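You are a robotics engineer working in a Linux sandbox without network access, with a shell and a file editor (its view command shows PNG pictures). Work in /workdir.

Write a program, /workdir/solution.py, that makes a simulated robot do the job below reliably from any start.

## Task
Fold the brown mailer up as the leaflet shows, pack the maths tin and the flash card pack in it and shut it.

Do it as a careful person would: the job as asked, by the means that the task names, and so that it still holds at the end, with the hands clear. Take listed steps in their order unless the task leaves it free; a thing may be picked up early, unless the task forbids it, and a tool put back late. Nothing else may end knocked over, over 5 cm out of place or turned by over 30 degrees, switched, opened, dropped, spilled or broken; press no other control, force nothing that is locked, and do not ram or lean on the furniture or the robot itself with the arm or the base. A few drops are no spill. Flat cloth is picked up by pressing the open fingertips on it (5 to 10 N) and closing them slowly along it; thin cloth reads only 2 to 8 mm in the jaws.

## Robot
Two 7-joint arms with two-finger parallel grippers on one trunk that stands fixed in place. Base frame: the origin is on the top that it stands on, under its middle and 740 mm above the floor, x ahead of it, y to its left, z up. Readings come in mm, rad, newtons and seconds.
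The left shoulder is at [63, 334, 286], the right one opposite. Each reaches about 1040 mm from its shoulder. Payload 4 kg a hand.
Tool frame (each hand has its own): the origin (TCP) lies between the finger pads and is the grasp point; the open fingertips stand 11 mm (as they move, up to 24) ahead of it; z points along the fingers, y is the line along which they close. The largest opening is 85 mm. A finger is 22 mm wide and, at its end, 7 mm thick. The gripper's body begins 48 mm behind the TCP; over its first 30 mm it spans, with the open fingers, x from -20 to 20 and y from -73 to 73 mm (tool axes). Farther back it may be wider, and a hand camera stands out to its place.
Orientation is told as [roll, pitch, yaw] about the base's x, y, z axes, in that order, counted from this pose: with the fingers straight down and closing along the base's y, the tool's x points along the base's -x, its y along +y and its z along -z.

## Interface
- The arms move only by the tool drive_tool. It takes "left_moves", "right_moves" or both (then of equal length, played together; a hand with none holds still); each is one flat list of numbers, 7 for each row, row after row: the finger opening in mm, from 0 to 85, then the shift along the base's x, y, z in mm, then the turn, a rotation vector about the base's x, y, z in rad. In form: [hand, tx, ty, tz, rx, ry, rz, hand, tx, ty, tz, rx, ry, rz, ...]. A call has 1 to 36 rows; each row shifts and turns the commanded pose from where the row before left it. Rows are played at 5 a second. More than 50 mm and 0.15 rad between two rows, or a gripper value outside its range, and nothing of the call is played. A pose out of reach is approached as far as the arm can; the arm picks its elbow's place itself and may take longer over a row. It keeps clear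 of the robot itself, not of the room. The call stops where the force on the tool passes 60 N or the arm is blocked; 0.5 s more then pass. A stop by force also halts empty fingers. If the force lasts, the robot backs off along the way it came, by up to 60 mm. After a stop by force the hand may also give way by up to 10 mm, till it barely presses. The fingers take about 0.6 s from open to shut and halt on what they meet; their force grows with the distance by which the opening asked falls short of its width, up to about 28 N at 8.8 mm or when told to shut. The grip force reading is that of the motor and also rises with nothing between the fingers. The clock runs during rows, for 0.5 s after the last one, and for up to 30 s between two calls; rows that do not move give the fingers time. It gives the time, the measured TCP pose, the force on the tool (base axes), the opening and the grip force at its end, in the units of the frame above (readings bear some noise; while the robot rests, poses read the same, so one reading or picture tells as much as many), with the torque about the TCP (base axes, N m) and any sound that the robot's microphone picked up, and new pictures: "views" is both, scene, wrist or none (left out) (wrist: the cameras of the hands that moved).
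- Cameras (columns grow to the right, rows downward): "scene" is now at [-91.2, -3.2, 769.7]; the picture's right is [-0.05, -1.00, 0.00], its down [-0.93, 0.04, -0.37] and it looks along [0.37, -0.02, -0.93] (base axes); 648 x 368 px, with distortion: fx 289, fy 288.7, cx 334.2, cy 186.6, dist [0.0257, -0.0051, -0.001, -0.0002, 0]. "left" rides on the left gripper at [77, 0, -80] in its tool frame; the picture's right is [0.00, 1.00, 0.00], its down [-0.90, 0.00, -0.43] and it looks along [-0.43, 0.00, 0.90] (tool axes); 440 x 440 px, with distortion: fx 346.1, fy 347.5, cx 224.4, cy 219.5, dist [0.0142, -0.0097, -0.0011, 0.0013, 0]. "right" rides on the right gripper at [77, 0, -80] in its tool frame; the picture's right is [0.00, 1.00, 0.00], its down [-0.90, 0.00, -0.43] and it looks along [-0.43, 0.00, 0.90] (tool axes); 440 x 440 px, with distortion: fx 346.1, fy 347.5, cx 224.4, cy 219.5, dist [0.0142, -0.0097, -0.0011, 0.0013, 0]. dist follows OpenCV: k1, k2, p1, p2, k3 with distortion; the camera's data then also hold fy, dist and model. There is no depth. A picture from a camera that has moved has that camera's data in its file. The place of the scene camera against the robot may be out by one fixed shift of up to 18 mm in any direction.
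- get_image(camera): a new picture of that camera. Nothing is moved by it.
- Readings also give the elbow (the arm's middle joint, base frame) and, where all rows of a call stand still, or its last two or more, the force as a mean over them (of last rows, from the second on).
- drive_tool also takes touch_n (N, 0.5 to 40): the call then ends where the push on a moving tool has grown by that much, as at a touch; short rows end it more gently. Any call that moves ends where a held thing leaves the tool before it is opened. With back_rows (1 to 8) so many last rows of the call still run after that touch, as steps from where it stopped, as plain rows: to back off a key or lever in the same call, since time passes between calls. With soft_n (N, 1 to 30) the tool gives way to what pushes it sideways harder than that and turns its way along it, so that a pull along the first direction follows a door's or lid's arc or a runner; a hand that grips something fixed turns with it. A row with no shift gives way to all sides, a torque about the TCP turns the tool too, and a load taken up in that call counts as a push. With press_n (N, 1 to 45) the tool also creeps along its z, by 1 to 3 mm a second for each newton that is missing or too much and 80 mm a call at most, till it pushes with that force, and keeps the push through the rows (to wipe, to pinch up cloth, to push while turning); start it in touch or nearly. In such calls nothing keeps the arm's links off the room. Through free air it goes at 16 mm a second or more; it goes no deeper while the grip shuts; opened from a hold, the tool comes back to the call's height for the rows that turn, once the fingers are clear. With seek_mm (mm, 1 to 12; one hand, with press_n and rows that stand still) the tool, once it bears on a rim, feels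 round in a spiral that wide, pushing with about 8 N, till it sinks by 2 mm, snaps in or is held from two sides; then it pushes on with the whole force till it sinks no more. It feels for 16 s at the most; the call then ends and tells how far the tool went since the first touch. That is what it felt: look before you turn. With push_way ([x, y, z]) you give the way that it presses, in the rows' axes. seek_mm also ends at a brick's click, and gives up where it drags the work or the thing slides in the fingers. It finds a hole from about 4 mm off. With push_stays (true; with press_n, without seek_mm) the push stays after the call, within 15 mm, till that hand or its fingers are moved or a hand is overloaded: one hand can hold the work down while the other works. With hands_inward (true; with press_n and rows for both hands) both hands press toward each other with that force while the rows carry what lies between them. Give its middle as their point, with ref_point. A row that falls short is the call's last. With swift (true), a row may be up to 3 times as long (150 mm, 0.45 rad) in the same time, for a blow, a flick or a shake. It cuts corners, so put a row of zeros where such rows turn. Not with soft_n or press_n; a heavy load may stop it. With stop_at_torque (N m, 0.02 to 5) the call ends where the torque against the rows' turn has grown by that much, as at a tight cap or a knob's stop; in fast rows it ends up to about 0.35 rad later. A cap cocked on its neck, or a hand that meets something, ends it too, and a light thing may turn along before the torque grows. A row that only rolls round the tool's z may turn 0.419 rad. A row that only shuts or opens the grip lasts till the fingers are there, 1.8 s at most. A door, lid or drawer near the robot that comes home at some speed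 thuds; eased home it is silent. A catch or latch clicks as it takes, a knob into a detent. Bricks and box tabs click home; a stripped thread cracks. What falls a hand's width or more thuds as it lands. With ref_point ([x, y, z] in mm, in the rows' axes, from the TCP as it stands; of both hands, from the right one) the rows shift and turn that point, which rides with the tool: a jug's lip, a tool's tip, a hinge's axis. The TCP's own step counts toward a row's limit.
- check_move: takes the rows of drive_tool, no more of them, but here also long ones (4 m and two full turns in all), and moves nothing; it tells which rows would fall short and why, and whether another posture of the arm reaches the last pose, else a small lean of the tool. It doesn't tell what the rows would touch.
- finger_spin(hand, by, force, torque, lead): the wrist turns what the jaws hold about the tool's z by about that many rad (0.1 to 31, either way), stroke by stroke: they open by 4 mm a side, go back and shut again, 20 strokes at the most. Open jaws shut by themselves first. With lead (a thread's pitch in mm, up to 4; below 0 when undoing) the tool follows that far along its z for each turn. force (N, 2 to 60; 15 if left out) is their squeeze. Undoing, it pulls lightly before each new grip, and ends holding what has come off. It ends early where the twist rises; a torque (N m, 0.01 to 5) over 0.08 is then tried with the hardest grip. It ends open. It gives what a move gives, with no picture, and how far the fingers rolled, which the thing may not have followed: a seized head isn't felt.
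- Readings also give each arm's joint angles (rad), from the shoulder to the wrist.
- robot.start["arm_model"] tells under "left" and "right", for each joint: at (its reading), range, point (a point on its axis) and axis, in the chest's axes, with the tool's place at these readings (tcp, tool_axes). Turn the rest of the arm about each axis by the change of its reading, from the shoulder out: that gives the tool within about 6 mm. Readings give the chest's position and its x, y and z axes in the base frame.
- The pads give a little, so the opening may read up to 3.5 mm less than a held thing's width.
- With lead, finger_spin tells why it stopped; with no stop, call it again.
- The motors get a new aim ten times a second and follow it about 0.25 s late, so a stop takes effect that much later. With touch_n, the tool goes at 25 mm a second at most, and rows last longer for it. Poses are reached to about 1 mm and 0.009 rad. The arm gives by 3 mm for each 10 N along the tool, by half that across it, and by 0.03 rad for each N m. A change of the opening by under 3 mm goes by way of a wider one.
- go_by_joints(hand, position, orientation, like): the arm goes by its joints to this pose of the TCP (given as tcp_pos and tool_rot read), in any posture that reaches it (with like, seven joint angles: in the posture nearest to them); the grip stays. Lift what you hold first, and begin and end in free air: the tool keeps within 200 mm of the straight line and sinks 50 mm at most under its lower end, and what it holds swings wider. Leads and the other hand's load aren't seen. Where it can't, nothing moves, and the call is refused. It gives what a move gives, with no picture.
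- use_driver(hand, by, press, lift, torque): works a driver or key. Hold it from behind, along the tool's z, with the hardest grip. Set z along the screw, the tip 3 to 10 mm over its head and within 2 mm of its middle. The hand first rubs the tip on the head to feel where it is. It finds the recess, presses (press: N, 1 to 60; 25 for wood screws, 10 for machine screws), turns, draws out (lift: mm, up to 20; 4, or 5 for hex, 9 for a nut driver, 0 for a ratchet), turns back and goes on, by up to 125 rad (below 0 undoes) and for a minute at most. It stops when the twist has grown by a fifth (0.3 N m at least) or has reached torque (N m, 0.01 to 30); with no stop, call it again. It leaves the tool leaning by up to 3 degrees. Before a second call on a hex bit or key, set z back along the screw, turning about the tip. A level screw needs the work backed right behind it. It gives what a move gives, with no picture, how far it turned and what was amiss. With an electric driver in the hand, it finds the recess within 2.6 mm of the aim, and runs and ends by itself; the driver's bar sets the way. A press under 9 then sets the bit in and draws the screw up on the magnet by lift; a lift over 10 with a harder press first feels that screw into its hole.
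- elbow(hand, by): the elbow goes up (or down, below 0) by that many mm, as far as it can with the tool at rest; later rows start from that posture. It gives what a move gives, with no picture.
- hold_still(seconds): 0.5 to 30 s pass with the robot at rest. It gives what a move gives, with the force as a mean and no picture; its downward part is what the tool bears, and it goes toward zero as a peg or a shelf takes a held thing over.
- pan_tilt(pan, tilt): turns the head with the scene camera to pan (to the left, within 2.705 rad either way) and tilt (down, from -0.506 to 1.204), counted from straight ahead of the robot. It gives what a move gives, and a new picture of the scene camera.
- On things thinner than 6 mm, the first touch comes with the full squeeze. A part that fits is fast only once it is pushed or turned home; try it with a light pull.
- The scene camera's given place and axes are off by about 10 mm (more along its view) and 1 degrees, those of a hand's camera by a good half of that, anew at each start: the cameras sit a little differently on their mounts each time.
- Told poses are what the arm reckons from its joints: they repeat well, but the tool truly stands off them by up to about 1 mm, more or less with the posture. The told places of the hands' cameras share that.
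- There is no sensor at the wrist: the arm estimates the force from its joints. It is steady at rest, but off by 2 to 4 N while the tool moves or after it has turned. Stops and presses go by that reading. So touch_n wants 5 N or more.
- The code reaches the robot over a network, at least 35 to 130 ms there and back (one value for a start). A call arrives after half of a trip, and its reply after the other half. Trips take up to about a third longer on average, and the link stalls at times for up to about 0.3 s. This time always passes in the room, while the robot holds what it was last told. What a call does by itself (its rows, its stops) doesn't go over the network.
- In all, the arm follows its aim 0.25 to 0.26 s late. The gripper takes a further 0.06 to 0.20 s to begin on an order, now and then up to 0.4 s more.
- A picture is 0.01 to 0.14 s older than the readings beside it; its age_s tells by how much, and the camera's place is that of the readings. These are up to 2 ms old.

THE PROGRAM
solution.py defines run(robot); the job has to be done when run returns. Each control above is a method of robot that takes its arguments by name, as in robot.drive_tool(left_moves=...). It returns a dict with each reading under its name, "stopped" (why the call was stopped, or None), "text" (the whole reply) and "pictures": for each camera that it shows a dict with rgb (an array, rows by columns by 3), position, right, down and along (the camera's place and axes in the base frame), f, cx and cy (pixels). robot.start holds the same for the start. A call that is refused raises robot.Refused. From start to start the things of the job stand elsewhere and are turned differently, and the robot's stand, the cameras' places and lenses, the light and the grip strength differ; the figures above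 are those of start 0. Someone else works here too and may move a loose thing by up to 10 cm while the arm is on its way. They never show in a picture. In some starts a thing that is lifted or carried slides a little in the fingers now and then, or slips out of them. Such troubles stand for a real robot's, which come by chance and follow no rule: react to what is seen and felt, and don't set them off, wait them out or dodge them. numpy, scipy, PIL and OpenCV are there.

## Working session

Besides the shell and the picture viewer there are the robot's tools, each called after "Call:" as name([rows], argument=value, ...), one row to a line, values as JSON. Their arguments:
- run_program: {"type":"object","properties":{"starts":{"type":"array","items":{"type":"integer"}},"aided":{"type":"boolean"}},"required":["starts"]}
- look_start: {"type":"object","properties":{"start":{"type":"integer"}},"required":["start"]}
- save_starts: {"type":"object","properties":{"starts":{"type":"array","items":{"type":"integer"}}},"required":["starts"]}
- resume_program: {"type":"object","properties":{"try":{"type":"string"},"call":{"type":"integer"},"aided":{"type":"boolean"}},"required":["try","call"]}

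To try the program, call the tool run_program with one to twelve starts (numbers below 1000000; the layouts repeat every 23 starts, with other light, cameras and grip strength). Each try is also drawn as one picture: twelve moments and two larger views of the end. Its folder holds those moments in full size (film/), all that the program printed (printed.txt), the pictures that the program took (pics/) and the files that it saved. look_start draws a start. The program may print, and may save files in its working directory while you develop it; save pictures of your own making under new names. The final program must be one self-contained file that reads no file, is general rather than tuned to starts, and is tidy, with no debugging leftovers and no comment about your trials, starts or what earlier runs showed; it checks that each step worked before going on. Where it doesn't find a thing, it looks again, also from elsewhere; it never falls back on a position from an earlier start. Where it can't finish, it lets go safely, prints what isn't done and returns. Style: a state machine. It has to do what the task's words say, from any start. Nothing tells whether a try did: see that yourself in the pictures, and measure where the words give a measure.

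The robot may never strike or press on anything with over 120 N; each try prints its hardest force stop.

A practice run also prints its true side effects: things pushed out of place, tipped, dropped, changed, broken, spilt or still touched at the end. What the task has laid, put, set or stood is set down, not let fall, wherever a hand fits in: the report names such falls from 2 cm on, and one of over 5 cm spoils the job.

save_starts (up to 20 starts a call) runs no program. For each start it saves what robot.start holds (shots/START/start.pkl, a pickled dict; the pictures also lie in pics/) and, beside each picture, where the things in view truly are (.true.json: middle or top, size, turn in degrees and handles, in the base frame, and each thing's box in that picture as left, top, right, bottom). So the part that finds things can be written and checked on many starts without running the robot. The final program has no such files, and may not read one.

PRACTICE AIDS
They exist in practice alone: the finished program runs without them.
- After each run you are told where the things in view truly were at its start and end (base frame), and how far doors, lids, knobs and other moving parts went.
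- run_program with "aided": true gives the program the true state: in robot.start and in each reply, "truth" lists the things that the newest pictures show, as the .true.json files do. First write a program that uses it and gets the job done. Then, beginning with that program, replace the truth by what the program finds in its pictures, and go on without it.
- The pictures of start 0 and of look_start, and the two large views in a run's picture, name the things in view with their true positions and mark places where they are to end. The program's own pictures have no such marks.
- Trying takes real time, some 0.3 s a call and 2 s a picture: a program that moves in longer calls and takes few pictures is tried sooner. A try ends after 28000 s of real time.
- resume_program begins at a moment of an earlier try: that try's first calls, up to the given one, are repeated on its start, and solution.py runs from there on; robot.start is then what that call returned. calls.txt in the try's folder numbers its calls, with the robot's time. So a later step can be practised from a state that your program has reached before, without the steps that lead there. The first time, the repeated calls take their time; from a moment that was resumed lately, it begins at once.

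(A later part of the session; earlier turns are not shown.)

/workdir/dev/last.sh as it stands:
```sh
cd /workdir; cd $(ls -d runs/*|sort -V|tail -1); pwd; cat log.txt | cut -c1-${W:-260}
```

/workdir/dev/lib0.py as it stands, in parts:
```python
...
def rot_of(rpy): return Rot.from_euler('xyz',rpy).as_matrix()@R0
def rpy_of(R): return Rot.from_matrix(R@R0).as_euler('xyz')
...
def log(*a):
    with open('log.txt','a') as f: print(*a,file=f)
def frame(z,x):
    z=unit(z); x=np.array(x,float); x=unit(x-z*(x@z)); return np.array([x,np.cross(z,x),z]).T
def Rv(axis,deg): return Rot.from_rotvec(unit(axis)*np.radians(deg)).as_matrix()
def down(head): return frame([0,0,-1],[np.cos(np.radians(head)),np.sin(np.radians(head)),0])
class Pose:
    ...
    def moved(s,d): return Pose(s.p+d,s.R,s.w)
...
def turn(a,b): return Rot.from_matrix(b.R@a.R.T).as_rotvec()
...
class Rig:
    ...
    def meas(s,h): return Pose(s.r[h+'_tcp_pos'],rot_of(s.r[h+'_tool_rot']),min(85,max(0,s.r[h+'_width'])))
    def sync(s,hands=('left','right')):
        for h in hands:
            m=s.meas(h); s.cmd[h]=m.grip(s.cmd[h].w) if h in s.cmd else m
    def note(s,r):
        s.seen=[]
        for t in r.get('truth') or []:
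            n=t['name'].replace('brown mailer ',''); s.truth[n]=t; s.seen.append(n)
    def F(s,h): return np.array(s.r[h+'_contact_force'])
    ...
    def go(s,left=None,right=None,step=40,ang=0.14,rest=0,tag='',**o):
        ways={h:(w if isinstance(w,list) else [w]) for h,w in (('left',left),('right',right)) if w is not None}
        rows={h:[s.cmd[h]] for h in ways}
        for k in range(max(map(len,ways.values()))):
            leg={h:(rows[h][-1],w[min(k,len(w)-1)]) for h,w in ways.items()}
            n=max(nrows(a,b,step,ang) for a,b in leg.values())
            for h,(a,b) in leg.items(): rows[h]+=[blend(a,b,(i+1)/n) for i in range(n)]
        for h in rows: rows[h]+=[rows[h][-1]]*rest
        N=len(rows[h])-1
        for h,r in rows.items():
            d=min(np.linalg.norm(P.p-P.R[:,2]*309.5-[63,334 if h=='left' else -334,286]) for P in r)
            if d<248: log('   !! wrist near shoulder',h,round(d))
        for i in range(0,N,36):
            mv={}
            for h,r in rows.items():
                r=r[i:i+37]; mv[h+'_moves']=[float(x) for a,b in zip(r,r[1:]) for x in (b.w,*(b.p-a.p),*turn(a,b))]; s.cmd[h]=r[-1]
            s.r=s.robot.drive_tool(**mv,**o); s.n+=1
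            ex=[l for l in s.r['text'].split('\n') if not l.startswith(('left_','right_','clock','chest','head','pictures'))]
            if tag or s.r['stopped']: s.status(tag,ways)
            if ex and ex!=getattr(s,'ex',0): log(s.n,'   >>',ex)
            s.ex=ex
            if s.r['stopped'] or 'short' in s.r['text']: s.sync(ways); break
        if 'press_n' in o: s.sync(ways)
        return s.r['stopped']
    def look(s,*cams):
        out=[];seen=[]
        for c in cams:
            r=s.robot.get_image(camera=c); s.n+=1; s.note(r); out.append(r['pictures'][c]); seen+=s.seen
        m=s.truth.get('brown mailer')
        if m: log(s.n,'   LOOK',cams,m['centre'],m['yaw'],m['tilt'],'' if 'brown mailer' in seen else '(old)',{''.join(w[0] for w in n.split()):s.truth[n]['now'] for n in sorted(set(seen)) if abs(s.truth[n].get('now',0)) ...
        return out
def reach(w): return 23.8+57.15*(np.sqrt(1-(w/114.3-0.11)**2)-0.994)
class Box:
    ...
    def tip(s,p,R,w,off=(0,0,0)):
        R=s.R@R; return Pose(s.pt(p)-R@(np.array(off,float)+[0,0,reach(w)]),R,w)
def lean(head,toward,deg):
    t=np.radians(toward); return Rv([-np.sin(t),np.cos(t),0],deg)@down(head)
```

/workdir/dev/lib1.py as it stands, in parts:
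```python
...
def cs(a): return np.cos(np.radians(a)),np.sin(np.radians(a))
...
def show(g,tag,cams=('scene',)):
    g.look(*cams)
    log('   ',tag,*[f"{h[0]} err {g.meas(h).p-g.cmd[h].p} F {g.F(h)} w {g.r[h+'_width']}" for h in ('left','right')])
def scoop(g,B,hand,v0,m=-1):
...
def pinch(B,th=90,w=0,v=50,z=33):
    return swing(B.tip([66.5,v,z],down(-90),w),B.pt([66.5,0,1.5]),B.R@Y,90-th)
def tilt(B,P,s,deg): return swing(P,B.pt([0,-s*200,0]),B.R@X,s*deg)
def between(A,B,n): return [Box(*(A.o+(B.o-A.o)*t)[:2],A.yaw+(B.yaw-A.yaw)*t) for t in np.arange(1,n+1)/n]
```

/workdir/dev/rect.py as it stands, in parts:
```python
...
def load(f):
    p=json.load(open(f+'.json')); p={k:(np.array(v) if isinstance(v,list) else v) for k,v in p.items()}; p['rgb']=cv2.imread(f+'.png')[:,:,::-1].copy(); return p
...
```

View /workdir/pics/a.png

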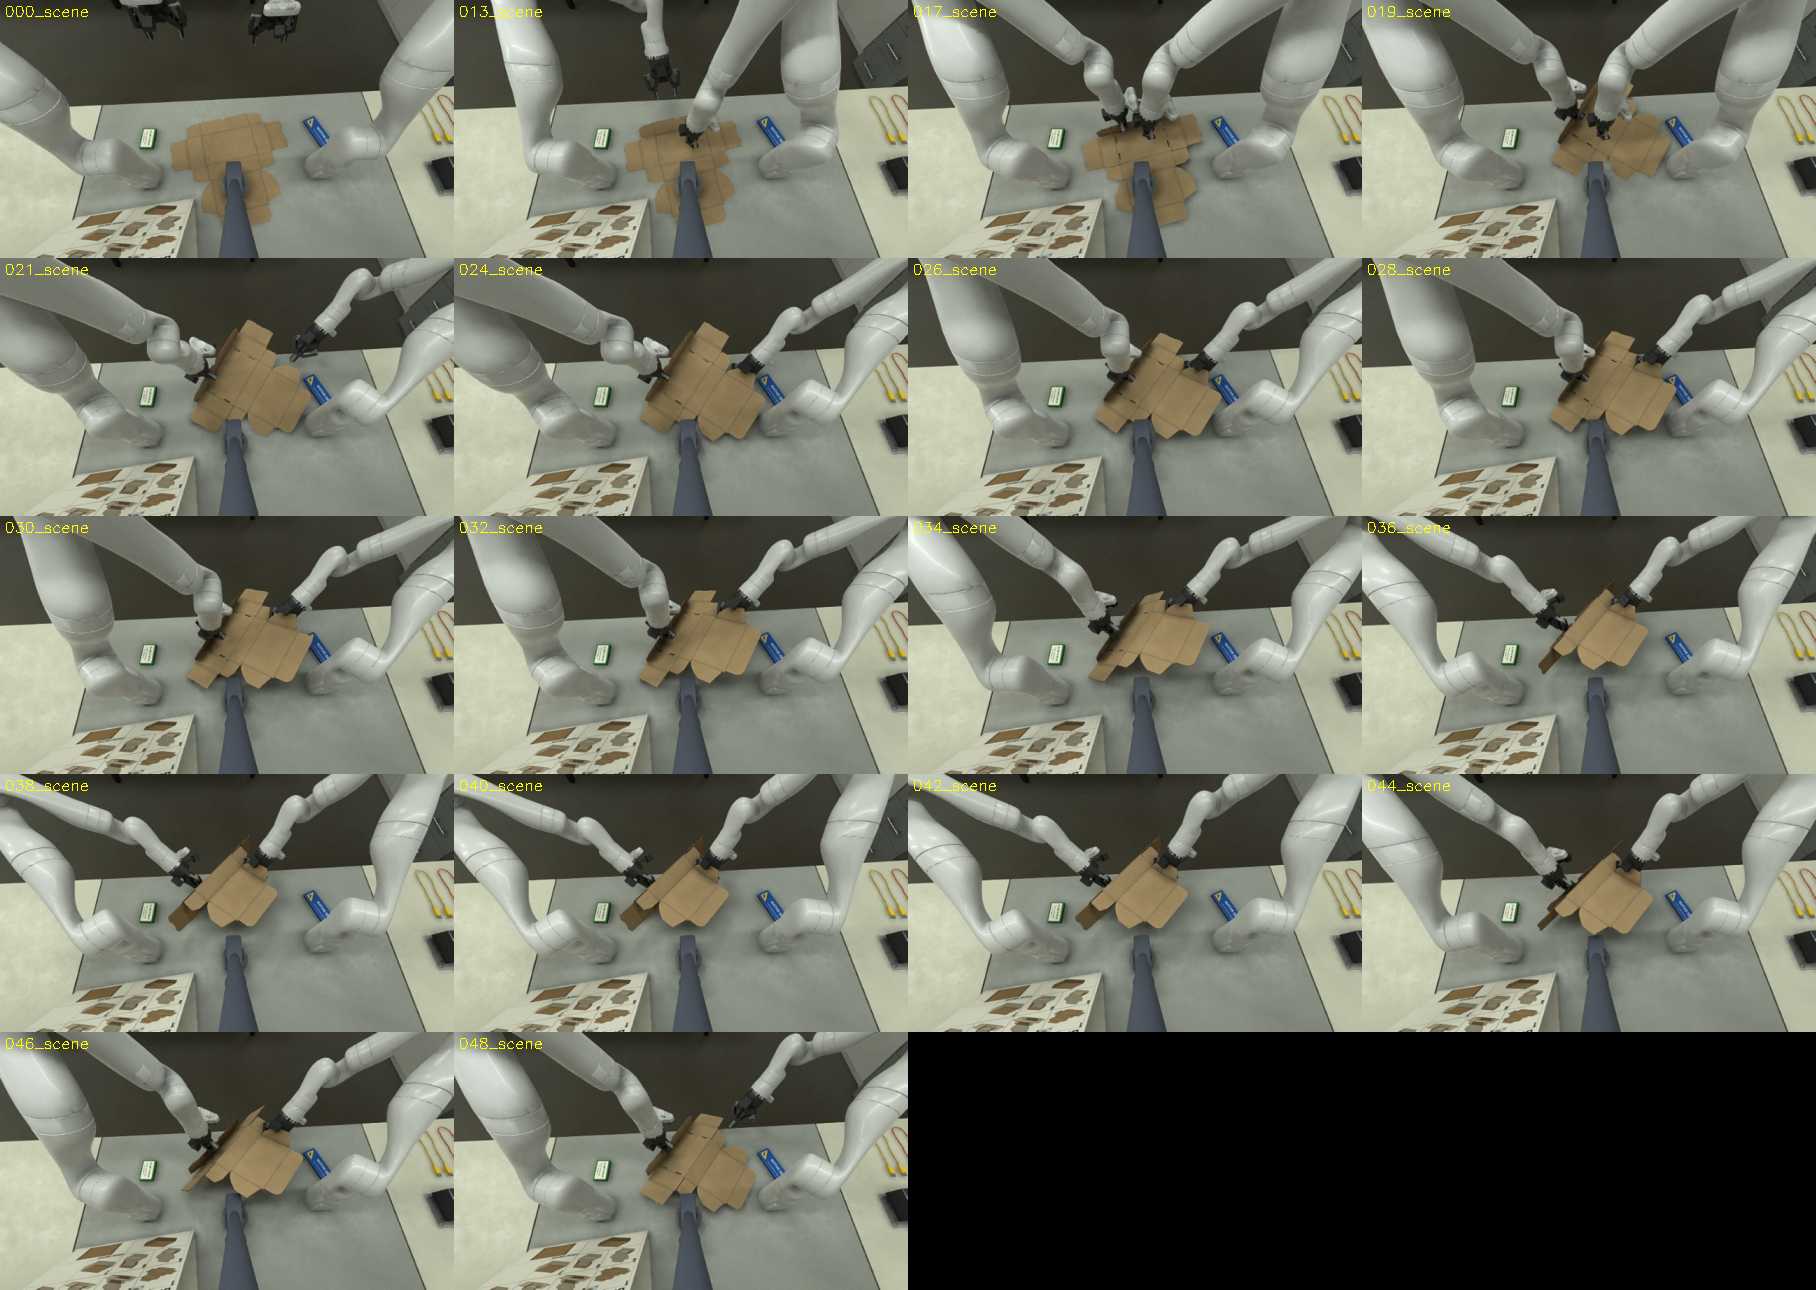

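View /workdir/runs/017_start16/film.png

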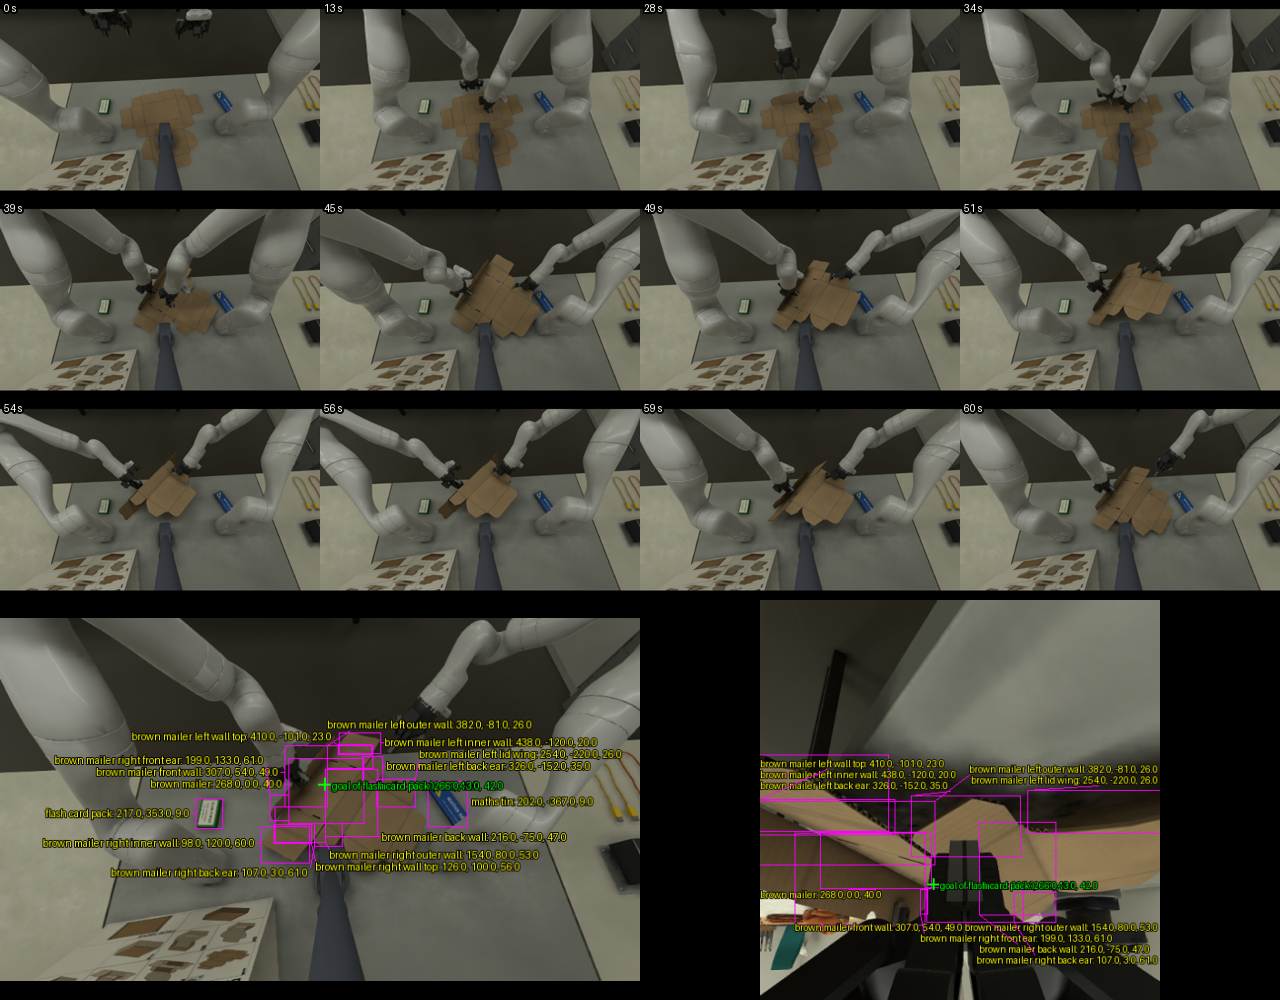

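```bash
cd /workdir; cat > dev/planar.py <<'EOF'
import numpy as np
from scipy.optimize import minimize
# chain from the origin, heading a0 (deg, 0 = outward flat, grows as it folds); x = outward distance, z up
class Chain:
    def __init__(s,L,K,W,peak,lo,hi,rad=10,mu=.45):
        s.L=np.array(L,float); s.K=np.array(K)*200/210*np.radians(1)**2; s.W=np.array(W); s.peak=np.array(peak,float); s.q=np.zeros(len(L)); s.lo=lo; s.hi=hi; s.rad=rad; s.mu=mu; s.N=0; s.at=None; s.off=np.zeros(len(L))
    def pts(s,q):
        a=np.radians(np.cumsum(q)); return np.vstack([[0,0],np.cumsum(np.c_[np.cos(a),np.sin(a)]*s.L[:,None],0)])
    def gap(s,q,f):
        P=s.pts(q); d=(P[1:]-P[:-1])/s.L[:,None]; t=np.clip(((f-P[:-1])*d).sum(1),0,s.L); e=f-P[:-1]-d*t[:,None]; n=np.linalg.norm(e,axis=1); i=n.argmin()
        return n[i]*np.sign(e[i,0]*d[i,1]-e[i,1]*d[i,0])-s.rad,t[i]+s.L[:i].sum()
    def rest(s): return np.maximum(0,.56*s.peak-5)
    def step(s,f):
        f=np.array(f,float)
        for it in range(3):
            def E(q):
                P=s.pts(q); g,at=s.gap(q,f)
                return .5*(s.K*(q+s.off-s.rest())**2).sum()+(s.W*(P[1:,1]+P[:-1,1])/2).sum()+.5*3*min(g,0)**2+(0 if s.at is None else s.mu*s.N*np.sqrt((at-s.at)**2+.01))
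            s.q=minimize(E,s.q,bounds=list(zip(s.lo,s.hi)),method='L-BFGS-B').x
            g,at=s.gap(s.q,f); s.N=-3*min(g,0); s.peak=np.maximum(s.peak,s.q+s.off)
        s.at=at
    def run(s,way):
        way=np.array(way,float)
        for a,b in zip(way,way[1:]):
            for t in np.linspace(0,1,int(np.linalg.norm(b-a)/2)+2)[1:]:
                p=a+(b-a)*t
                if len(p)>2: s.off[0]=p[2]
                s.step(p[:2])
            print(b.round(),'q',s.q.round(),'N %.1f at %.0f'%(s.N,s.at))
        print('rest',s.rest().round())
if __name__=='__main__':
  for mu in (.1,.45):
    c=Chain([133,63,185],[210,210,193],[.26,.08,.18],[92,0,0],[0,-9,-90],[90,179,179],13,mu); c.off[0]=105
    A=lambda a,r,th:(133+r*np.cos(np.radians(a)),r*np.sin(np.radians(a)),th)
    c.run([A(-5,140,105),A(20,140,105),A(45,135,105),A(65,125,105),A(80,110,105),A(90,85,105),A(100,62,90),A(115,55,60),A(130,55,45)])
EOF
python3 dev/planar.py
```

```text
[265.  48. 105.] q [ 0. 21.  9.] N 0.5 at 272
[228.  95. 105.] q [ 0. 40. 20.] N 0.7 at 267
[186. 113. 105.] q [ 0. 56. 30.] N 1.0 at 258
[152. 108. 105.] q [ 0. 71. 36.] N 1.3 at 243
[133.  85. 105.] q [ 0. 91. 29.] N 2.2 at 214
[122.  61.  90.] q [  0. 111.  19.] N 2.9 at 194
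[110.  50.  60.] q [  0. 127.  20.] N 3.6 at 187
[98. 42. 45.] q [  0. 142.  20.] N 3.8 at 187
rest [54. 75. 15.]
[265.  48. 105.] q [ 0. 21.  9.] N 0.5 at 272
[228.  95. 105.] q [ 0. 40. 19.] N 0.7 at 267
[186. 113. 105.] q [ 0. 54. 33.] N 1.0 at 259
[152. 108. 105.] q [ 0. 64. 48.] N 1.7 at 247
[133.  85. 105.] q [ 0. 64. 88.] N 3.5 at 234
[122.  61.  90.] q [  0.  62. 127.] N 4.2 at 235
[110.  50.  60.] q [  0.  65. 137.] N 3.6 at 245
[98. 42. 45.] q [  0.  68. 139.] N 3.0 at 256
rest [54. 34. 73.]
```

```bash
cd /workdir/dev; cat > t.py <<'EOF'
from planar import *
for mu in (.15,.45,.8):
    c=Chain([133,63,185],[210,210,193],[.26,.08,.18],[92,0,0],[0,-9,-90],[90,179,179],11,mu); c.off[0]=110
    A=lambda a,r,th:(133+r*np.cos(np.radians(a)),r*np.sin(np.radians(a)),th)
    c.run([A(-5,135,110),A(45,130,110),A(80,120,110),A(50,90,110),A(42,56,110),A(60,54,110),A(80,52,110),A(100,52,90),A(115,52,60),A(130,52,45)])
EOF
python3 t.py
```

```text
[225.  92. 110.] q [ 0. 40. 19.] N 0.7 at 263
[154. 118. 110.] q [ 0. 67. 36.] N 1.0 at 255
[191.  69. 110.] q [ 0. 50. 22.] N 1.0 at 221
[175.  37. 110.] q [ 0. 53. 14.] N 1.6 at 188
[160.  47. 110.] q [ 0. 71. 16.] N 2.5 at 186
[142.  51. 110.] q [ 0. 91. 18.] N 2.9 at 184
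[124.  51.  90.] q [  0. 111.  20.] N 3.3 at 184
[111.  47.  60.] q [  0. 126.  21.] N 3.6 at 184
[100.  40.  45.] q [  0. 141.  21.] N 4.0 at 184
rest [57. 74. 16.]
[225.  92. 110.] q [ 0. 40. 18.] N 0.7 at 263
[154. 118. 110.] q [ 0. 69. 34.] N 0.9 at 255
[191.  69. 110.] q [ 0. 50. 23.] N 1.1 at 221
[175.  37. 110.] q [ 0. 53. 16.] N 1.6 at 188
[160.  47. 110.] q [ 0. 71. 18.] N 2.5 at 186
[142.  51. 110.] q [ 0. 91. 20.] N 2.8 at 184
[124.  51.  90.] q [  0. 111.  21.] N 3.2 at 184
[111.  47.  60.] q [  0. 126.  22.] N 3.5 at 184
[100.  40.  45.] q [  0. 141.  23.] N 3.8 at 184
rest [57. 74. 18.]
[225.  92. 110.] q [ 0. 41. 18.] N 0.7 at 262
[154. 118. 110.] q [ 0. 68. 35.] N 0.8 at 255
[191.  69. 110.] q [ 0. 48. 30.] N 1.4 at 221
[175.  37. 110.] q [ 0. 53. 23.] N 1.7 at 188
[160.  47. 110.] q [ 0. 71. 25.] N 2.4 at 186
[142.  51. 110.] q [ 0. 91. 26.] N 2.8 at 184
[124.  51.  90.] q [  0. 111.  28.] N 3.2 at 184
[111.  47.  60.] q [  0. 126.  29.] N 3.5 at 184
[100.  40.  45.] q [  0. 141.  29.] N 3.7 at 184
rest [57. 74. 24.]
```

```bash
cd /workdir/dev; cat > t.py <<'EOF'
from planar import *
for mu in (.15,.45,.8):
    c=Chain([63,7,60],[133,126,122],[.035,.004,.03],[0,0,0],[0,-9,-9],[93,179,179],4,mu)
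    A=lambda a,r:(r*np.cos(np.radians(a)),r*np.sin(np.radians(a)))
    c.run([A(-3,100),A(35,100),A(55,90),A(50,50),A(85,50),(-2,75),(-15,80),(-30,72),(-33,60),(-33,48),(-30,35)])
EOF
python3 t.py
```

```text
[82. 57.] q [32.  8.  7.] N 0.5 at 100
[52. 74.] q [53. 10.  7.] N 0.8 at 90
[32. 38.] q [54.  0. -0.] N 1.3 at 50
[ 4. 50.] q [89.  1. -0.] N 1.9 at 50
[-2. 75.] q [93.  9.  3.] N 1.3 at 74
[-15.  80.] q [93. 30. 17.] N 1.8 at 83
[-30.  72.] q [70. 55. 50.] N 1.1 at 118
[-33.  60.] q [65. 62. 59.] N 1.1 at 126
[-33.  48.] q [49. 68. 67.] N 0.0 at 130
[-30.  35.] q [47. 74. 73.] N 0.0 at 130
rest [47. 36. 36.]
[82. 57.] q [32.  8.  6.] N 0.4 at 100
[52. 74.] q [52. 11.  7.] N 0.8 at 90
[32. 38.] q [54.  1. -0.] N 1.3 at 50
[ 4. 50.] q [89.  1.  0.] N 1.9 at 50
[-2. 75.] q [93.  9.  4.] N 1.2 at 74
[-15.  80.] q [93. 30. 17.] N 1.7 at 83
[-30.  72.] q [93. 48. 35.] N 1.8 at 91
[-33.  60.] q [76. 62. 54.] N 1.3 at 113
[-33.  48.] q [68. 69. 63.] N 1.2 at 123
[-30.  35.] q [63. 75. 71.] N 1.2 at 129
rest [47. 37. 35.]
[82. 57.] q [33.  7.  6.] N 0.4 at 100
[52. 74.] q [52. 13.  8.] N 1.0 at 90
[32. 38.] q [54.  2. -0.] N 1.4 at 50
[ 4. 50.] q [89.  2.  0.] N 1.9 at 50
[-2. 75.] q [92. 10.  4.] N 1.1 at 74
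[-15.  80.] q [93. 30. 17.] N 1.5 at 83
[-30.  72.] q [93. 49. 34.] N 1.6 at 91
[-33.  60.] q [93. 63. 46.] N 1.9 at 94
[-33.  48.] q [80. 71. 59.] N 1.4 at 111
[-30.  35.] q [70. 77. 68.] N 1.3 at 123
rest [47. 38. 33.]
```

```bash
cd /workdir; python3 - <<'E'
s=open('dev/lib0.py').read()
s=s.replace("if not l.startswith(('left_','right_','clock','chest','head','pictures'))]","if not l.startswith(('left_','right_','clock','chest','head','pictures','stops so','left joints allow','right joints allow'))]")
s=s.replace("if s.r['stopped'] or 'short' in s.r['text']: s.sync(ways); break","if s.r['stopped'] or 'short' in s.r['text']: s.sync(); break")
s=s.replace("""        for i in range(0,N,36):
""","""        gaps=[clearance(*[rows[h][i] if h in rows else s.cmd[h] for h in ('left','right')]) for i in range(N+1)]
        for j,(n,lim) in enumerate((('hands',8),('post',8),('table',-3))):
            v=[x[j] for x in gaps]
            if min(v)<lim: log('   !! call',s.n+1,tag,n,round(min(v)),'row',int(np.argmin(v)),'of',N)
        for i in range(0,N,36):
""")
s+='''
def spheres(P):
    w=P.w; S=[(0,0,z,42) for z in range(-100,-350,-35)]+[(72,0,-85,28),(52,0,-172,22),(0,0,-62,21)]
    for k in (-1,1): S+=[(0,k*(w/2+6),0,10),(0,k*(w/2+6),-15,11),(0,k*(22+.35*w),-35,16),(0,k*52,-62,21),(0,k*25,-62,21),(52,k*28,-172,22)]
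    S=np.array(S,float); return S[:,:3]@P.R.T+P.p,S[:,3]
POST=np.array([(0,0,z,25) for z in range(20,800,30)]+[(0,0,0,43),(25,0,140,28),(48,0,140,28)]+[(60,k*332,z,48) for k in (-1,1) for z in range(0,320,40)],float)
def clearance(L,R):
    (a,ra),(b,rb)=spheres(L),spheres(R); c,rc=np.vstack([a,b]),np.r_[ra,rb]
    d=lambda a,ra,b,rb:(np.linalg.norm(a[:,None]-b,axis=2)-ra[:,None]-rb).min()
    return d(a,ra,b,rb),d(c,rc,POST[:,:3],POST[:,3]),(c[:,2]-rc).min()
'''
open('dev/lib0.py','w').write(s)
s=open('dev/lib1.py').read()
s=s.replace("""    g.look(*cams)
    log('   ',tag,*[f"{h[0]} err {g.meas(h).p-g.cmd[h].p} F {g.F(h)} w {g.r[h+'_width']}" for h in ('left','right')])""","""    seen=[]
    for c in cams: g.note(g.robot.get_image(camera=c)); g.n+=1; seen+=g.seen
    if not seen: return
    m=g.truth.get('brown mailer'); i=lambda v:','.join(str(round(x)) for x in v)
    log(g.n,tag,(i(m['centre']),round(m['yaw']-90),m['tilt']) if 'brown mailer' in seen else '',' '.join(''.join(w[0] for w in n.split())+'=%d'%round(g.truth[n]['now']) for n in sorted(set(seen)) if abs(g.truth[n].get('now',0))>3),'|',*[f"{h[0]} e {i(g.meas(h).p-g.cmd[h].p)} F {i(g.F(h))} w {g.r[h+'_width']}" for h in ('left','right')])""")
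open('dev/lib1.py','w').write(s)
E
cat > dev/dry.py <<'EOF'
import sys,os,pickle; os.chdir('/tmp'); sys.path.insert(0,'/workdir')
if os.path.exists('log.txt'): os.remove('log.txt')
import solution as S, numpy as np
class Fake:
    def __init__(s): s.start=pickle.load(open('/workdir/shots/16/start.pkl','rb')); s.r=dict(s.start,text='clock',stopped=None); s.dry=True
    def drive_tool(s,**k):
        for h in ('left','right'):
            for r in np.reshape(k.get(h+'_moves',[]),(-1,7)):
                s.r[h+'_tcp_pos']=np.array(s.r[h+'_tcp_pos'])+r[1:4]; s.r[h+'_tool_rot']=S.rpy_of(S.Rot.from_rotvec(r[4:]).as_matrix()@S.rot_of(s.r[h+'_tool_rot'])); s.r[h+'_width']=r[0]
        return dict(s.r)
    def get_image(s,camera): return dict(s.r)
    def hold_still(s,seconds): return dict(s.r)
S.run(Fake()); print(''.join(l for l in open('log.txt') if '!!' in l or '==' in l))
EOF
cat > dev/mk.sh <<'EOF'
cd /workdir; cat dev/lib0.py dev/lib1.py dev/exp.py > solution.py; echo "FROM,TO=${1:-0},${2:-99}" >> solution.py; python3 dev/dry.py
EOF
cat > dev/exp.py <<'EOF'
B0=Box(171,13.6,10); B1=Box(265,10,55); B2=Box(250,-10,20)
def s_front(g):
    B=B0
    g.go(left=[Pose([400,250,300],down(-90),85),Pose([400,200,200],down(0),60)],right=[Pose([400,-200,300],down(90),85),Pose([300,-200,250],down(0),0),Pose([300,-120,200],down(-70),0)])
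    H=lambda z:B.tip([10,-20,z],lean(-90,-90,12),0)
    g.go(right=[H(100),H(10)]); g.go(right=H(-6),step=4,rest=2)
    scoop(g,B,'left',25); show(g,'scooped')
    g.go(right=[H(80),H(120).moved([30,-100,0]),Pose([400,-250,200],down(-30),0)])
    g.go(left=[pinch(B,55,60,z=130),pinch(B,55,60),pinch(B,55,0),pinch(B,55,0),pinch(B,55,0),pinch(B,55,0),pinch(B,90,0)],step=20); show(g,'pinched')
    g.go(left=[pinch(b) for b in between(B,B1,6)],step=15,ang=.08); show(g,'moved')
def s_back(g):
    B=B1
    T=lambda u,v,z,R:B.tip([u,v,z],R,0); A=lambda a,r,v,R:T(-66.5-r*cs(a)[0],v,r*cs(a)[1],R)
    R1=lean(-95,-95,42)
    def behind(ln,hd,a): return frame(lean(0,hd,ln)[:,2],[-cs(a)[1],0,-cs(a)[0]])
    g.go(left=tilt(B,pinch(B,90),-1,12),right=T(-205,-230,60,R1),ang=.08); show(g,'tilt')
    g.go(right=[T(-205,-175,8,R1),T(-205,-125,8,R1)],step=15); show(g,'under')
    for a,r,v,R,th in ((12,138,-95,R1,110),(25,135,-80,lean(-100,-100,52),110),(45,130,-70,behind(60,-115,45),110),(80,120,-60,behind(65,-125,75),110),(50,90,-50,behind(65,-130,65),110),(44,56,-50,behind(65,-130,65),110),(60,54,-50,behind(60,-130,75),110),(80,52,-40,behind(50,-125,90),110),(100,52,-30,behind(40,-120,100),85),(115,52,-30,behind(30,-110,100),58),(132,52,-30,behind(25,-110,100),45),(100,52,-30,behind(40,-120,100),70),(50,56,-50,behind(65,-130,65),90),(50,60,-200,behind(65,-130,65),90)):
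        g.go(left=pinch(B,th),right=A(a,r,v,R),step=12,ang=.1); show(g,a)
STAGES=[s_front,s_back]
def run(robot):
    g=Rig(robot)
    for i,f in enumerate(STAGES):
        if i>TO: break
        if i<FROM and not hasattr(robot,'dry'):
            for h in g.cmd: g.cmd[h].w=0 if g.cmd[h].w<14 else g.cmd[h].w
            continue
        f(g); log('==',i,f.__name__,'ends at call',g.n)
EOF
sed -i 's/B.pt(\[0,-s\*200,0\])/B.pt([0,-s*110,0])/' dev/lib1.py; sh dev/mk.sh
```

```text
   !! call 8  hands 4 row 10 of 28
== 0 s_front ends at call 14
== 1 s_back ends at call 46
```

```bash
cd /workdir; sed -i 's/B.tip(\[10,-20,z\],lean(-90,-90,12),0)/B.tip([0,-25,z],lean(-90,-90,14),0)/' dev/exp.py; sh dev/mk.sh
```

```text
== 0 s_front ends at call 14
== 1 s_back ends at call 46
```

Call:
run_program(starts=[16], aided=true)

```text
start 16: the program ran to its end; ended at 70 s after 46 calls; force stops 0; side effects: none; picture: runs/018_start16/film.png
truly, at the start (base frame, mm): brown mailer middle [171.0, 14.0, 2.0], turned 100.0 degrees; maths tin middle [202.0, -367.0, 9.0], turned -158.0 degrees; brown mailer inside top [167.0, 13.0, 3.0], turned 100.0 degrees; flash card pack middle [217.0, 353.0, 9.0], turned 176.0 degrees; brown mailer left front ear middle [290.0, -103.0, 2.0], turned to -0.0 degrees (shut 90.0, open 0.0); brown mailer left inner wall middle [207.0, -192.0, 2.0], turned to 0.0 degrees (shut 90.0, open 0.0); brown mailer left wall top middle [201.0, -159.0, 2.0], turned to 0.0 degrees (shut 90.0, open 0.0); brown mailer front wall middle [268.0, 30.0, 2.0], turned to 0.0 degrees (shut 90.0, open 0.0); brown mailer left outer wall middle [195.0, -124.0, 2.0], turned to 0.0 degrees (shut 90.0, open 0.0); brown mailer right front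 ear middle [244.0, 163.0, 2.0], turned to -0.0 degrees (shut 90.0, open 0.0); brown mailer right outer wall middle [147.0, 152.0, 2.0], turned to 0.0 degrees (shut 90.0, open 0.0); brown mailer right wall top middle [141.0, 186.0, 2.0], turned to 0.0 degrees (shut 90.0, open 0.0); brown mailer left back ear middle [99.0, -136.0, 2.0], turned to 0.0 degrees (shut 90.0, open 0.0); brown mailer right inner wall middle [136.0, 220.0, 2.0], turned to 0.0 degrees (shut 90.0, open 0.0)
truly, at the end (base frame, mm): brown mailer middle [170.0, 14.0, 2.0], turned 100.0 degrees; maths tin middle [202.0, -367.0, 9.0], turned -158.0 degrees; brown mailer inside top [166.0, 13.0, 3.0], turned 100.0 degrees; flash card pack middle [217.0, 353.0, 9.0], turned 176.0 degrees; brown mailer front wall middle [266.0, 31.0, 3.0], turned to 2.7 degrees (shut 90.0, open 0.0); brown mailer right front ear middle [240.0, 164.0, 3.0], turned to 0.0 degrees (shut 90.0, open 0.0); brown mailer right outer wall middle [144.0, 151.0, 2.0], turned to 0.0 degrees (shut 90.0, open 0.0); brown mailer left front ear middle [289.0, -101.0, 3.0], turned to 0.0 degrees (shut 90.0, open 0.0); brown mailer right wall top middle [138.0, 185.0, 2.0], turned to -0.0 degrees (shut 90.0, open 0.0); brown mailer left inner wall middle [208.0, -192.0, 2.0], turned to -0.0 degrees (shut 90.0, open 0.0); brown mailer right inner wall middle [132.0, 219.0, 2.0], turned to -0.0 degrees (shut 90.0, open 0.0); brown mailer left wall top middle [201.0, -158.0, 2.0], turned to -0.0 degrees (shut 90.0, open 0.0); brown mailer left outer wall middle [195.0, -124.0, 2.0], turned to 0.2 degrees (shut 90.0, open 0.0); brown mailer back wall middle [73.0, -4.0, 2.0], turned to 0.0 degrees (shut 90.0, open 0.0); brown mailer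 right back ear middle [50.0, 128.0, 2.0], turned to 0.0 degrees (shut 90.0, open 0.0); brown mailer left back ear middle [99.0, -137.0, 2.0], turned to 0.0 degrees (shut 90.0, open 0.0)
truly, parts that move: brown mailer left front ear turns from 90 (shut) to 0 (open) degrees: -0 at the start, -0 to -0 on the way, 0 at the end; brown mailer left inner wall turns from 90 (shut) to 0 (open) degrees: 0 at the start, 0 to 0 on the way, -0 at the end; brown mailer left wall top turns from 90 (shut) to 0 (open) degrees: 0 at the start, 0 to 0 on the way, -0 at the end; brown mailer front wall turns from 90 (shut) to 0 (open) degrees: 0 at the start, 0 to 2.7 on the way, 2.7 at the end; brown mailer left outer wall turns from 90 (shut) to 0 (open) degrees: 0 at the start, 0 to 0.2 on the way, 0.2 at the end; brown mailer right front ear turns from 90 (shut) to 0 (open) degrees: -0 at the start, -0 to -0 on the way, 0 at the end; brown mailer right outer wall turns from 90 (shut) to 0 (open) degrees: 0 at the start, 0 to 0 on the way, 0 at the end; brown mailer right wall top turns from 90 (shut) to 0 (open) degrees: 0 at the start, 0 to 0 on the way, -0 at the end
```

```bash
W=200 . /workdir/dev/last.sh
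```

```text
/workdir/runs/018_start16
9 scooped ('170,14,2', 10, 0)  | l e 0,0,1 F 2,-4,0 w 59.9 r e -1,0,12 F 0,-4,36 w 0.0
12 pinched ('170,14,2', 10, 0)  | l e 0,0,1 F 3,-1,0 w 0.0 r e 1,0,-1 F 6,1,2 w 0.0
14 moved ('170,14,2', 10, 0)  | l e 0,-1,1 F 2,-2,0 w 0.0 r e 1,0,-1 F 7,0,2 w 0.0
== 0 s_front ends at call 14
16 tilt ('170,14,2', 10, 0)  | l e -1,0,1 F 4,-2,-1 w 0.0 r e 1,0,-1 F 5,1,4 w 0.0
18 under ('170,14,2', 10, 0)  | l e -1,0,0 F 4,-1,-1 w 0.0 r e 0,0,-1 F 7,0,5 w 0.0
20 12 ('170,14,2', 10, 0)  | l e -1,0,1 F 3,-2,0 w 0.0 r e 1,1,-1 F 5,2,5 w 0.0
22 25 ('170,14,2', 10, 0)  | l e -1,0,1 F 3,-2,0 w 0.0 r e 1,0,-1 F 6,2,3 w 0.0
24 45 ('170,14,2', 10, 0)  | l e -1,0,1 F 3,-2,-1 w 0.0 r e 1,1,-1 F 4,1,6 w 0.0
26 80 ('170,14,2', 10, 0)  | l e -1,1,1 F 3,-2,0 w 0.0 r e 1,1,-1 F 3,0,5 w 0.0
28 50 ('170,14,2', 10, 0)  | l e -1,0,1 F 3,-3,0 w 0.0 r e 1,1,0 F 4,0,7 w 0.0
30 44 ('170,14,2', 10, 0)  | l e -1,1,1 F 3,-2,0 w 0.0 r e 1,1,-1 F 4,-1,5 w 0.0
32 60 ('170,14,2', 10, 0)  | l e -1,1,1 F 3,-2,0 w 0.0 r e 0,1,-1 F 1,2,6 w 0.0
34 80 ('170,14,2', 10, 0)  | l e -1,1,1 F 3,-2,0 w 0.0 r e 1,1,-1 F 4,2,5 w 0.0
36 100 ('170,14,2', 10, 0)  | l e 0,0,1 F 3,-3,-1 w 0.0 r e 1,0,-1 F 4,0,5 w 0.0
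38 115 ('170,14,2', 10, 0)  | l e 0,0,1 F 2,-2,0 w 0.0 r e 2,1,0 F 3,0,4 w 0.0
40 132 ('170,14,2', 10, 0)  | l e -1,0,1 F 2,-1,0 w 0.0 r e 1,1,-1 F 4,1,3 w 0.0
42 100 ('170,14,2', 10, 0)  | l e 0,0,1 F 3,-2,-1 w 0.0 r e 1,1,-1 F 6,1,5 w 0.0
44 50 ('170,14,2', 10, 0)  | l e -1,0,1 F 4,-2,-1 w 0.0 r e 2,2,0 F 4,2,6 w 0.0
46 50 ('170,14,2', 10, 0)  | l e -1,0,1 F 4,-2,-1 w 0.0 r e 1,0,-1 F 4,0,6 w 0.0
== 1 s_back ends at call 46
```

```bash
cd /workdir; cat dev/lib0.py dev/lib1.py > solution.py; cat >> solution.py <<'EOF'
def run(robot):
    g=Rig(robot); B=Box(171,13.6,10); w=60; m=-1; v0=25
    def P(f,u,z,yaw,roll,ln,d=0):
        R=Rv(Z,m*yaw)@Rv(Y,ln)@Rv(X,m*roll)@down(0); f*=m
        return B.tip([66.5+u,v0+f*33.5,z],R,w,(-11,-f*33.5,-d))
    g.cmd['left']=P(1,58,-.5,4,-1,0)
    def sh(t):
        g.note(robot.get_image(camera='left')); M=g.meas('left')
        c=[B.R.T@(M.p+M.R@[-11,k*33.5,reach(w)]-B.o)-[66.5,0,0] for k in (1,-1)]
        log(t,'f1',c[0][[0,2]],'f2',c[1][[0,2]],'F',B.R.T@g.F('left'),'T',np.array(g.r['left_ft_torque'])*10,g.truth['front wall']['now'],g.truth['brown mailer']['centre'],'rot err',np.degrees(B.R.T@turn(g.cmd['left'],M)))
    sh(0)
    way=[P(1,57.5,4,4,3,0),P(1,57.5,8,4,6,0),P(1,57.5,8,0,6,0),P(-1,57.5,8,-4,6,0,7)]+[P(-1,r*cs(a)[0],r*cs(a)[1],-4 if a<20 else 0,6 if a<20 else 0,ln,7) for a,ln,r in ((10,7,58),(12,15,58),(14.5,22,58.5),(17,30,59),(25,35,60),(35,35,60))]
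    for i,p in enumerate(way): g.go(left=p,step=2.5,ang=.045); sh(i+1)
EOF
```

```text
(no output)
```

Call:
resume_program(try="018_start16", call=5, aided=true)

```text
start 16: the program ran to its end; ended at 28 s after 21 calls; force stops 0; side effects: kit box is still touched; kit box front is still touched; picture: runs/019_start16/film.png
truly, at the start (base frame, mm): brown mailer middle [171.0, 14.0, 2.0], turned 100.0 degrees; maths tin middle [202.0, -367.0, 9.0], turned -158.0 degrees; brown mailer inside top [167.0, 13.0, 3.0], turned 100.0 degrees; flash card pack middle [217.0, 353.0, 9.0], turned 176.0 degrees; brown mailer left front ear middle [290.0, -103.0, 2.0], turned to -0.0 degrees (shut 90.0, open 0.0); brown mailer left inner wall middle [207.0, -192.0, 2.0], turned to 0.0 degrees (shut 90.0, open 0.0); brown mailer left wall top middle [201.0, -159.0, 2.0], turned to 0.0 degrees (shut 90.0, open 0.0); brown mailer front wall middle [268.0, 30.0, 2.0], turned to 0.0 degrees (shut 90.0, open 0.0); brown mailer left outer wall middle [195.0, -124.0, 2.0], turned to 0.0 degrees (shut 90.0, open 0.0); brown mailer right front ear middle [244.0, 163.0, 2.0], turned to -0.0 degrees (shut 90.0, open 0.0); brown mailer right outer wall middle [147.0, 152.0, 2.0], turned to 0.0 degrees (shut 90.0, open 0.0); brown mailer right wall top middle [141.0, 186.0, 2.0], turned to 0.0 degrees (shut 90.0, open 0.0); brown mailer left back ear middle [99.0, -136.0, 2.0], turned to 0.0 degrees (shut 90.0, open 0.0); brown mailer right inner wall middle [136.0, 220.0, 2.0], turned to 0.0 degrees (shut 90.0, open 0.0)
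truly, at the end (base frame, mm): brown mailer middle [170.0, 14.0, 2.0], turned 100.0 degrees; maths tin middle [202.0, -367.0, 9.0], turned -158.0 degrees; brown mailer inside top [166.0, 13.0, 3.0], turned 100.0 degrees; flash card pack middle [217.0, 353.0, 9.0], turned 176.0 degrees; brown mailer front wall middle [262.0, 31.0, 17.0], turned to 29.7 degrees (shut 90.0, open 0.0); brown mailer back wall middle [73.0, -4.0, 2.0], turned to 0.0 degrees (shut 90.0, open 0.0); brown mailer left outer wall middle [195.0, -124.0, 2.0], turned to 0.0 degrees (shut 90.0, open 0.0); brown mailer right front ear middle [237.0, 163.0, 17.0], turned to 0.0 degrees (shut 90.0, open 0.0); brown mailer left back ear middle [99.0, -136.0, 2.0], turned to 0.0 degrees (shut 90.0, open 0.0); brown mailer left wall top middle [201.0, -158.0, 2.0], turned to -0.0 degrees (shut 90.0, open 0.0); brown mailer right outer wall middle [145.0, 151.0, 2.0], turned to 0.0 degrees (shut 90.0, open 0.0); brown mailer left inner wall middle [208.0, -192.0, 2.0], turned to -0.0 degrees (shut 90.0, open 0.0); brown mailer right back ear middle [50.0, 129.0, 2.0], turned to 0.0 degrees (shut 90.0, open 0.0); brown mailer lid middle [-21.0, -21.0, 2.0], turned to -0.0 degrees (shut 90.0, open 0.0); brown mailer right wall top middle [138.0, 186.0, 2.0], turned to -0.0 degrees (shut 90.0, open 0.0); brown mailer left lid wing middle [-1.0, -140.0, 2.0], turned to 0.0 degrees (shut 90.0, open 0.0)
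truly, parts that move: brown mailer left front ear turns from 90 (shut) to 0 (open) degrees: -0 at the start, -0 to -0 on the way, 0 at the end; brown mailer left inner wall turns from 90 (shut) to 0 (open) degrees: 0 at the start, 0 to 0 on the way, -0 at the end; brown mailer left wall top turns from 90 (shut) to 0 (open) degrees: 0 at the start, 0 to 0 on the way, -0 at the end; brown mailer front wall turns from 90 (shut) to 0 (open) degrees: 0 at the start, 0 to 29.7 on the way, 29.7 at the end; brown mailer left outer wall turns from 90 (shut) to 0 (open) degrees: 0 at the start, 0 to 0 on the way, 0 at the end; brown mailer right front ear turns from 90 (shut) to 0 (open) degrees: -0 at the start, -0 to -0 on the way, 0 at the end; brown mailer right outer wall turns from 90 (shut) to 0 (open) degrees: 0 at the start, 0 to 0 on the way, 0 at the end; brown mailer right wall top turns from 90 (shut) to 0 (open) degrees: 0 at the start, 0 to 0 on the way, -0 at the end
```

```bash
W=200 . /workdir/dev/last.sh
```

```text
/workdir/runs/019_start16
0 f1 [62.8  0.6] f2 [66.4  1.5] F [11.2 -2.2 -0.5] T [2.6 1.7 0.1] 0.5 [171.0, 14.0, 2.0] rot err [-0.2 -0.3  0.9]
1 f1 [62.7  4.7] f2 [66.6  1.4] F [11.2 -2.1 -1.4] T [ 3.2  1.3 -0.6] 4.5 [171.0, 14.0, 2.0] rot err [ 0.1 -0.8  0.7]
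2 f1 [58.3  8.4] f2 [63.2  1.5] F [ 5.8 -0.8 -1.3] T [ 1.5  1.5 -4.6] 2.8 [171.0, 14.0, 2.0] rot err [ 0.1 -0.4 -0.2]
3 f1 [62.5  9.2] f2 [62.7  2.1] F [13.3 -0.1 -0.4] T [ 1.1  1.5 -7.4] 3.3 [171.0, 14.0, 2.0] rot err [-0.1 -0.5 -0.1]
4 f1 [67.   9.1] f2 [62.8  2.1] F [12.9 -0.1  0.5] T [ 2.9  0.3 -7.4] 3.3 [171.0, 14.0, 2.0] rot err [ 0.  -0.5 -0.4]
5 f1 [66.8 10.7] f2 [61.9  3.8] F [12.9  0.1 -0.9] T [ 3.3  1.3 -8.1] 4.8 [171.0, 14.0, 2.0] rot err [ 0.1 -0.6 -0.4]
6 f1 [67.2 13.3] f2 [61.3  6.4] F [12.4 -0.6 -1.4] T [ 3.2 -0.1 -9.1] 7.2 [170.0, 14.0, 2.0] rot err [-0.  -1.  -0.4]
7 f1 [67.7 15.2] f2 [60.8  8.3] F [10.9 -0.1 -1.1] T [ 2.6 -0.5 -9.3] 8.9 [170.0, 14.0, 2.0] rot err [-0.2 -0.9 -0.3]
8 f1 [67.3 17.9] f2 [59.6 11.8] F [10.8 -1.2 -2.5] T [ 1.8 -0.7 -9.4] 11.8 [170.0, 14.0, 2.0] rot err [ 0.  -0.9 -0.3]
9 f1 [57.4 19.5] f2 [57.2 19.3] F [13.  -1.3 -1.6] T [ 0.3  0.6 -7.6] 19.2 [170.0, 14.0, 2.0] rot err [-0.2 -0.8  0.1]
10 f1 [52.5 29.5] f2 [52.4 29.6] F [13.5 -0.7  0.6] T [ 1.6 -0.5 -7.7] 29.7 [170.0, 14.0, 2.0] rot err [ 0.1 -0.8  0.1]
```

```bash
cd /workdir; cat dev/lib0.py dev/lib1.py > solution.py; cat >> solution.py <<'EOF'
def run(robot):
    g=Rig(robot); B=Box(171,13.6,10)
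    P=lambda u,z,ln=0,d=0:B.tip([66.5+u,0,z],lean(0,0,ln),0,(-11,0,-d))
    def sh():
        g.note(robot.get_image(camera='left')); M=g.meas('left')
        c=B.R.T@(M.p+M.R@[-11,0,reach(0)]-B.o)-[66.5,0,0]
        return f"{c[[0,2]]} {(B.R.T@g.F('left'))[[0,2]]} a={g.truth['front wall']['now']} |"
    g.go(left=[P(80,100),P(72,15)])
    for z0,ui,h,ln in ((-2,58,3,-1),(-2,58,5,-1),(-1,60.5,5,-1),(-3,55,5,-1),(-2,58,5,3),(-2,58,7,-1),(-2,58,10,-1),(-2,58,10,3)):
        o=[]
        g.go(left=[P(69,4,ln),P(69,z0,ln),P(ui,z0,ln)],step=3,rest=1); o.append(sh())
        g.go(left=P(ui,h,ln),step=2); o.append(sh())
        g.go(left=P(68,h,ln),step=3,rest=2); o.append(sh())
        log(z0,ui,h,ln,*o)
        g.go(left=[P(68,18),P(45,18),P(45,2),P(45,15),P(72,15)],step=10)
EOF
```

```text
(no output)
```

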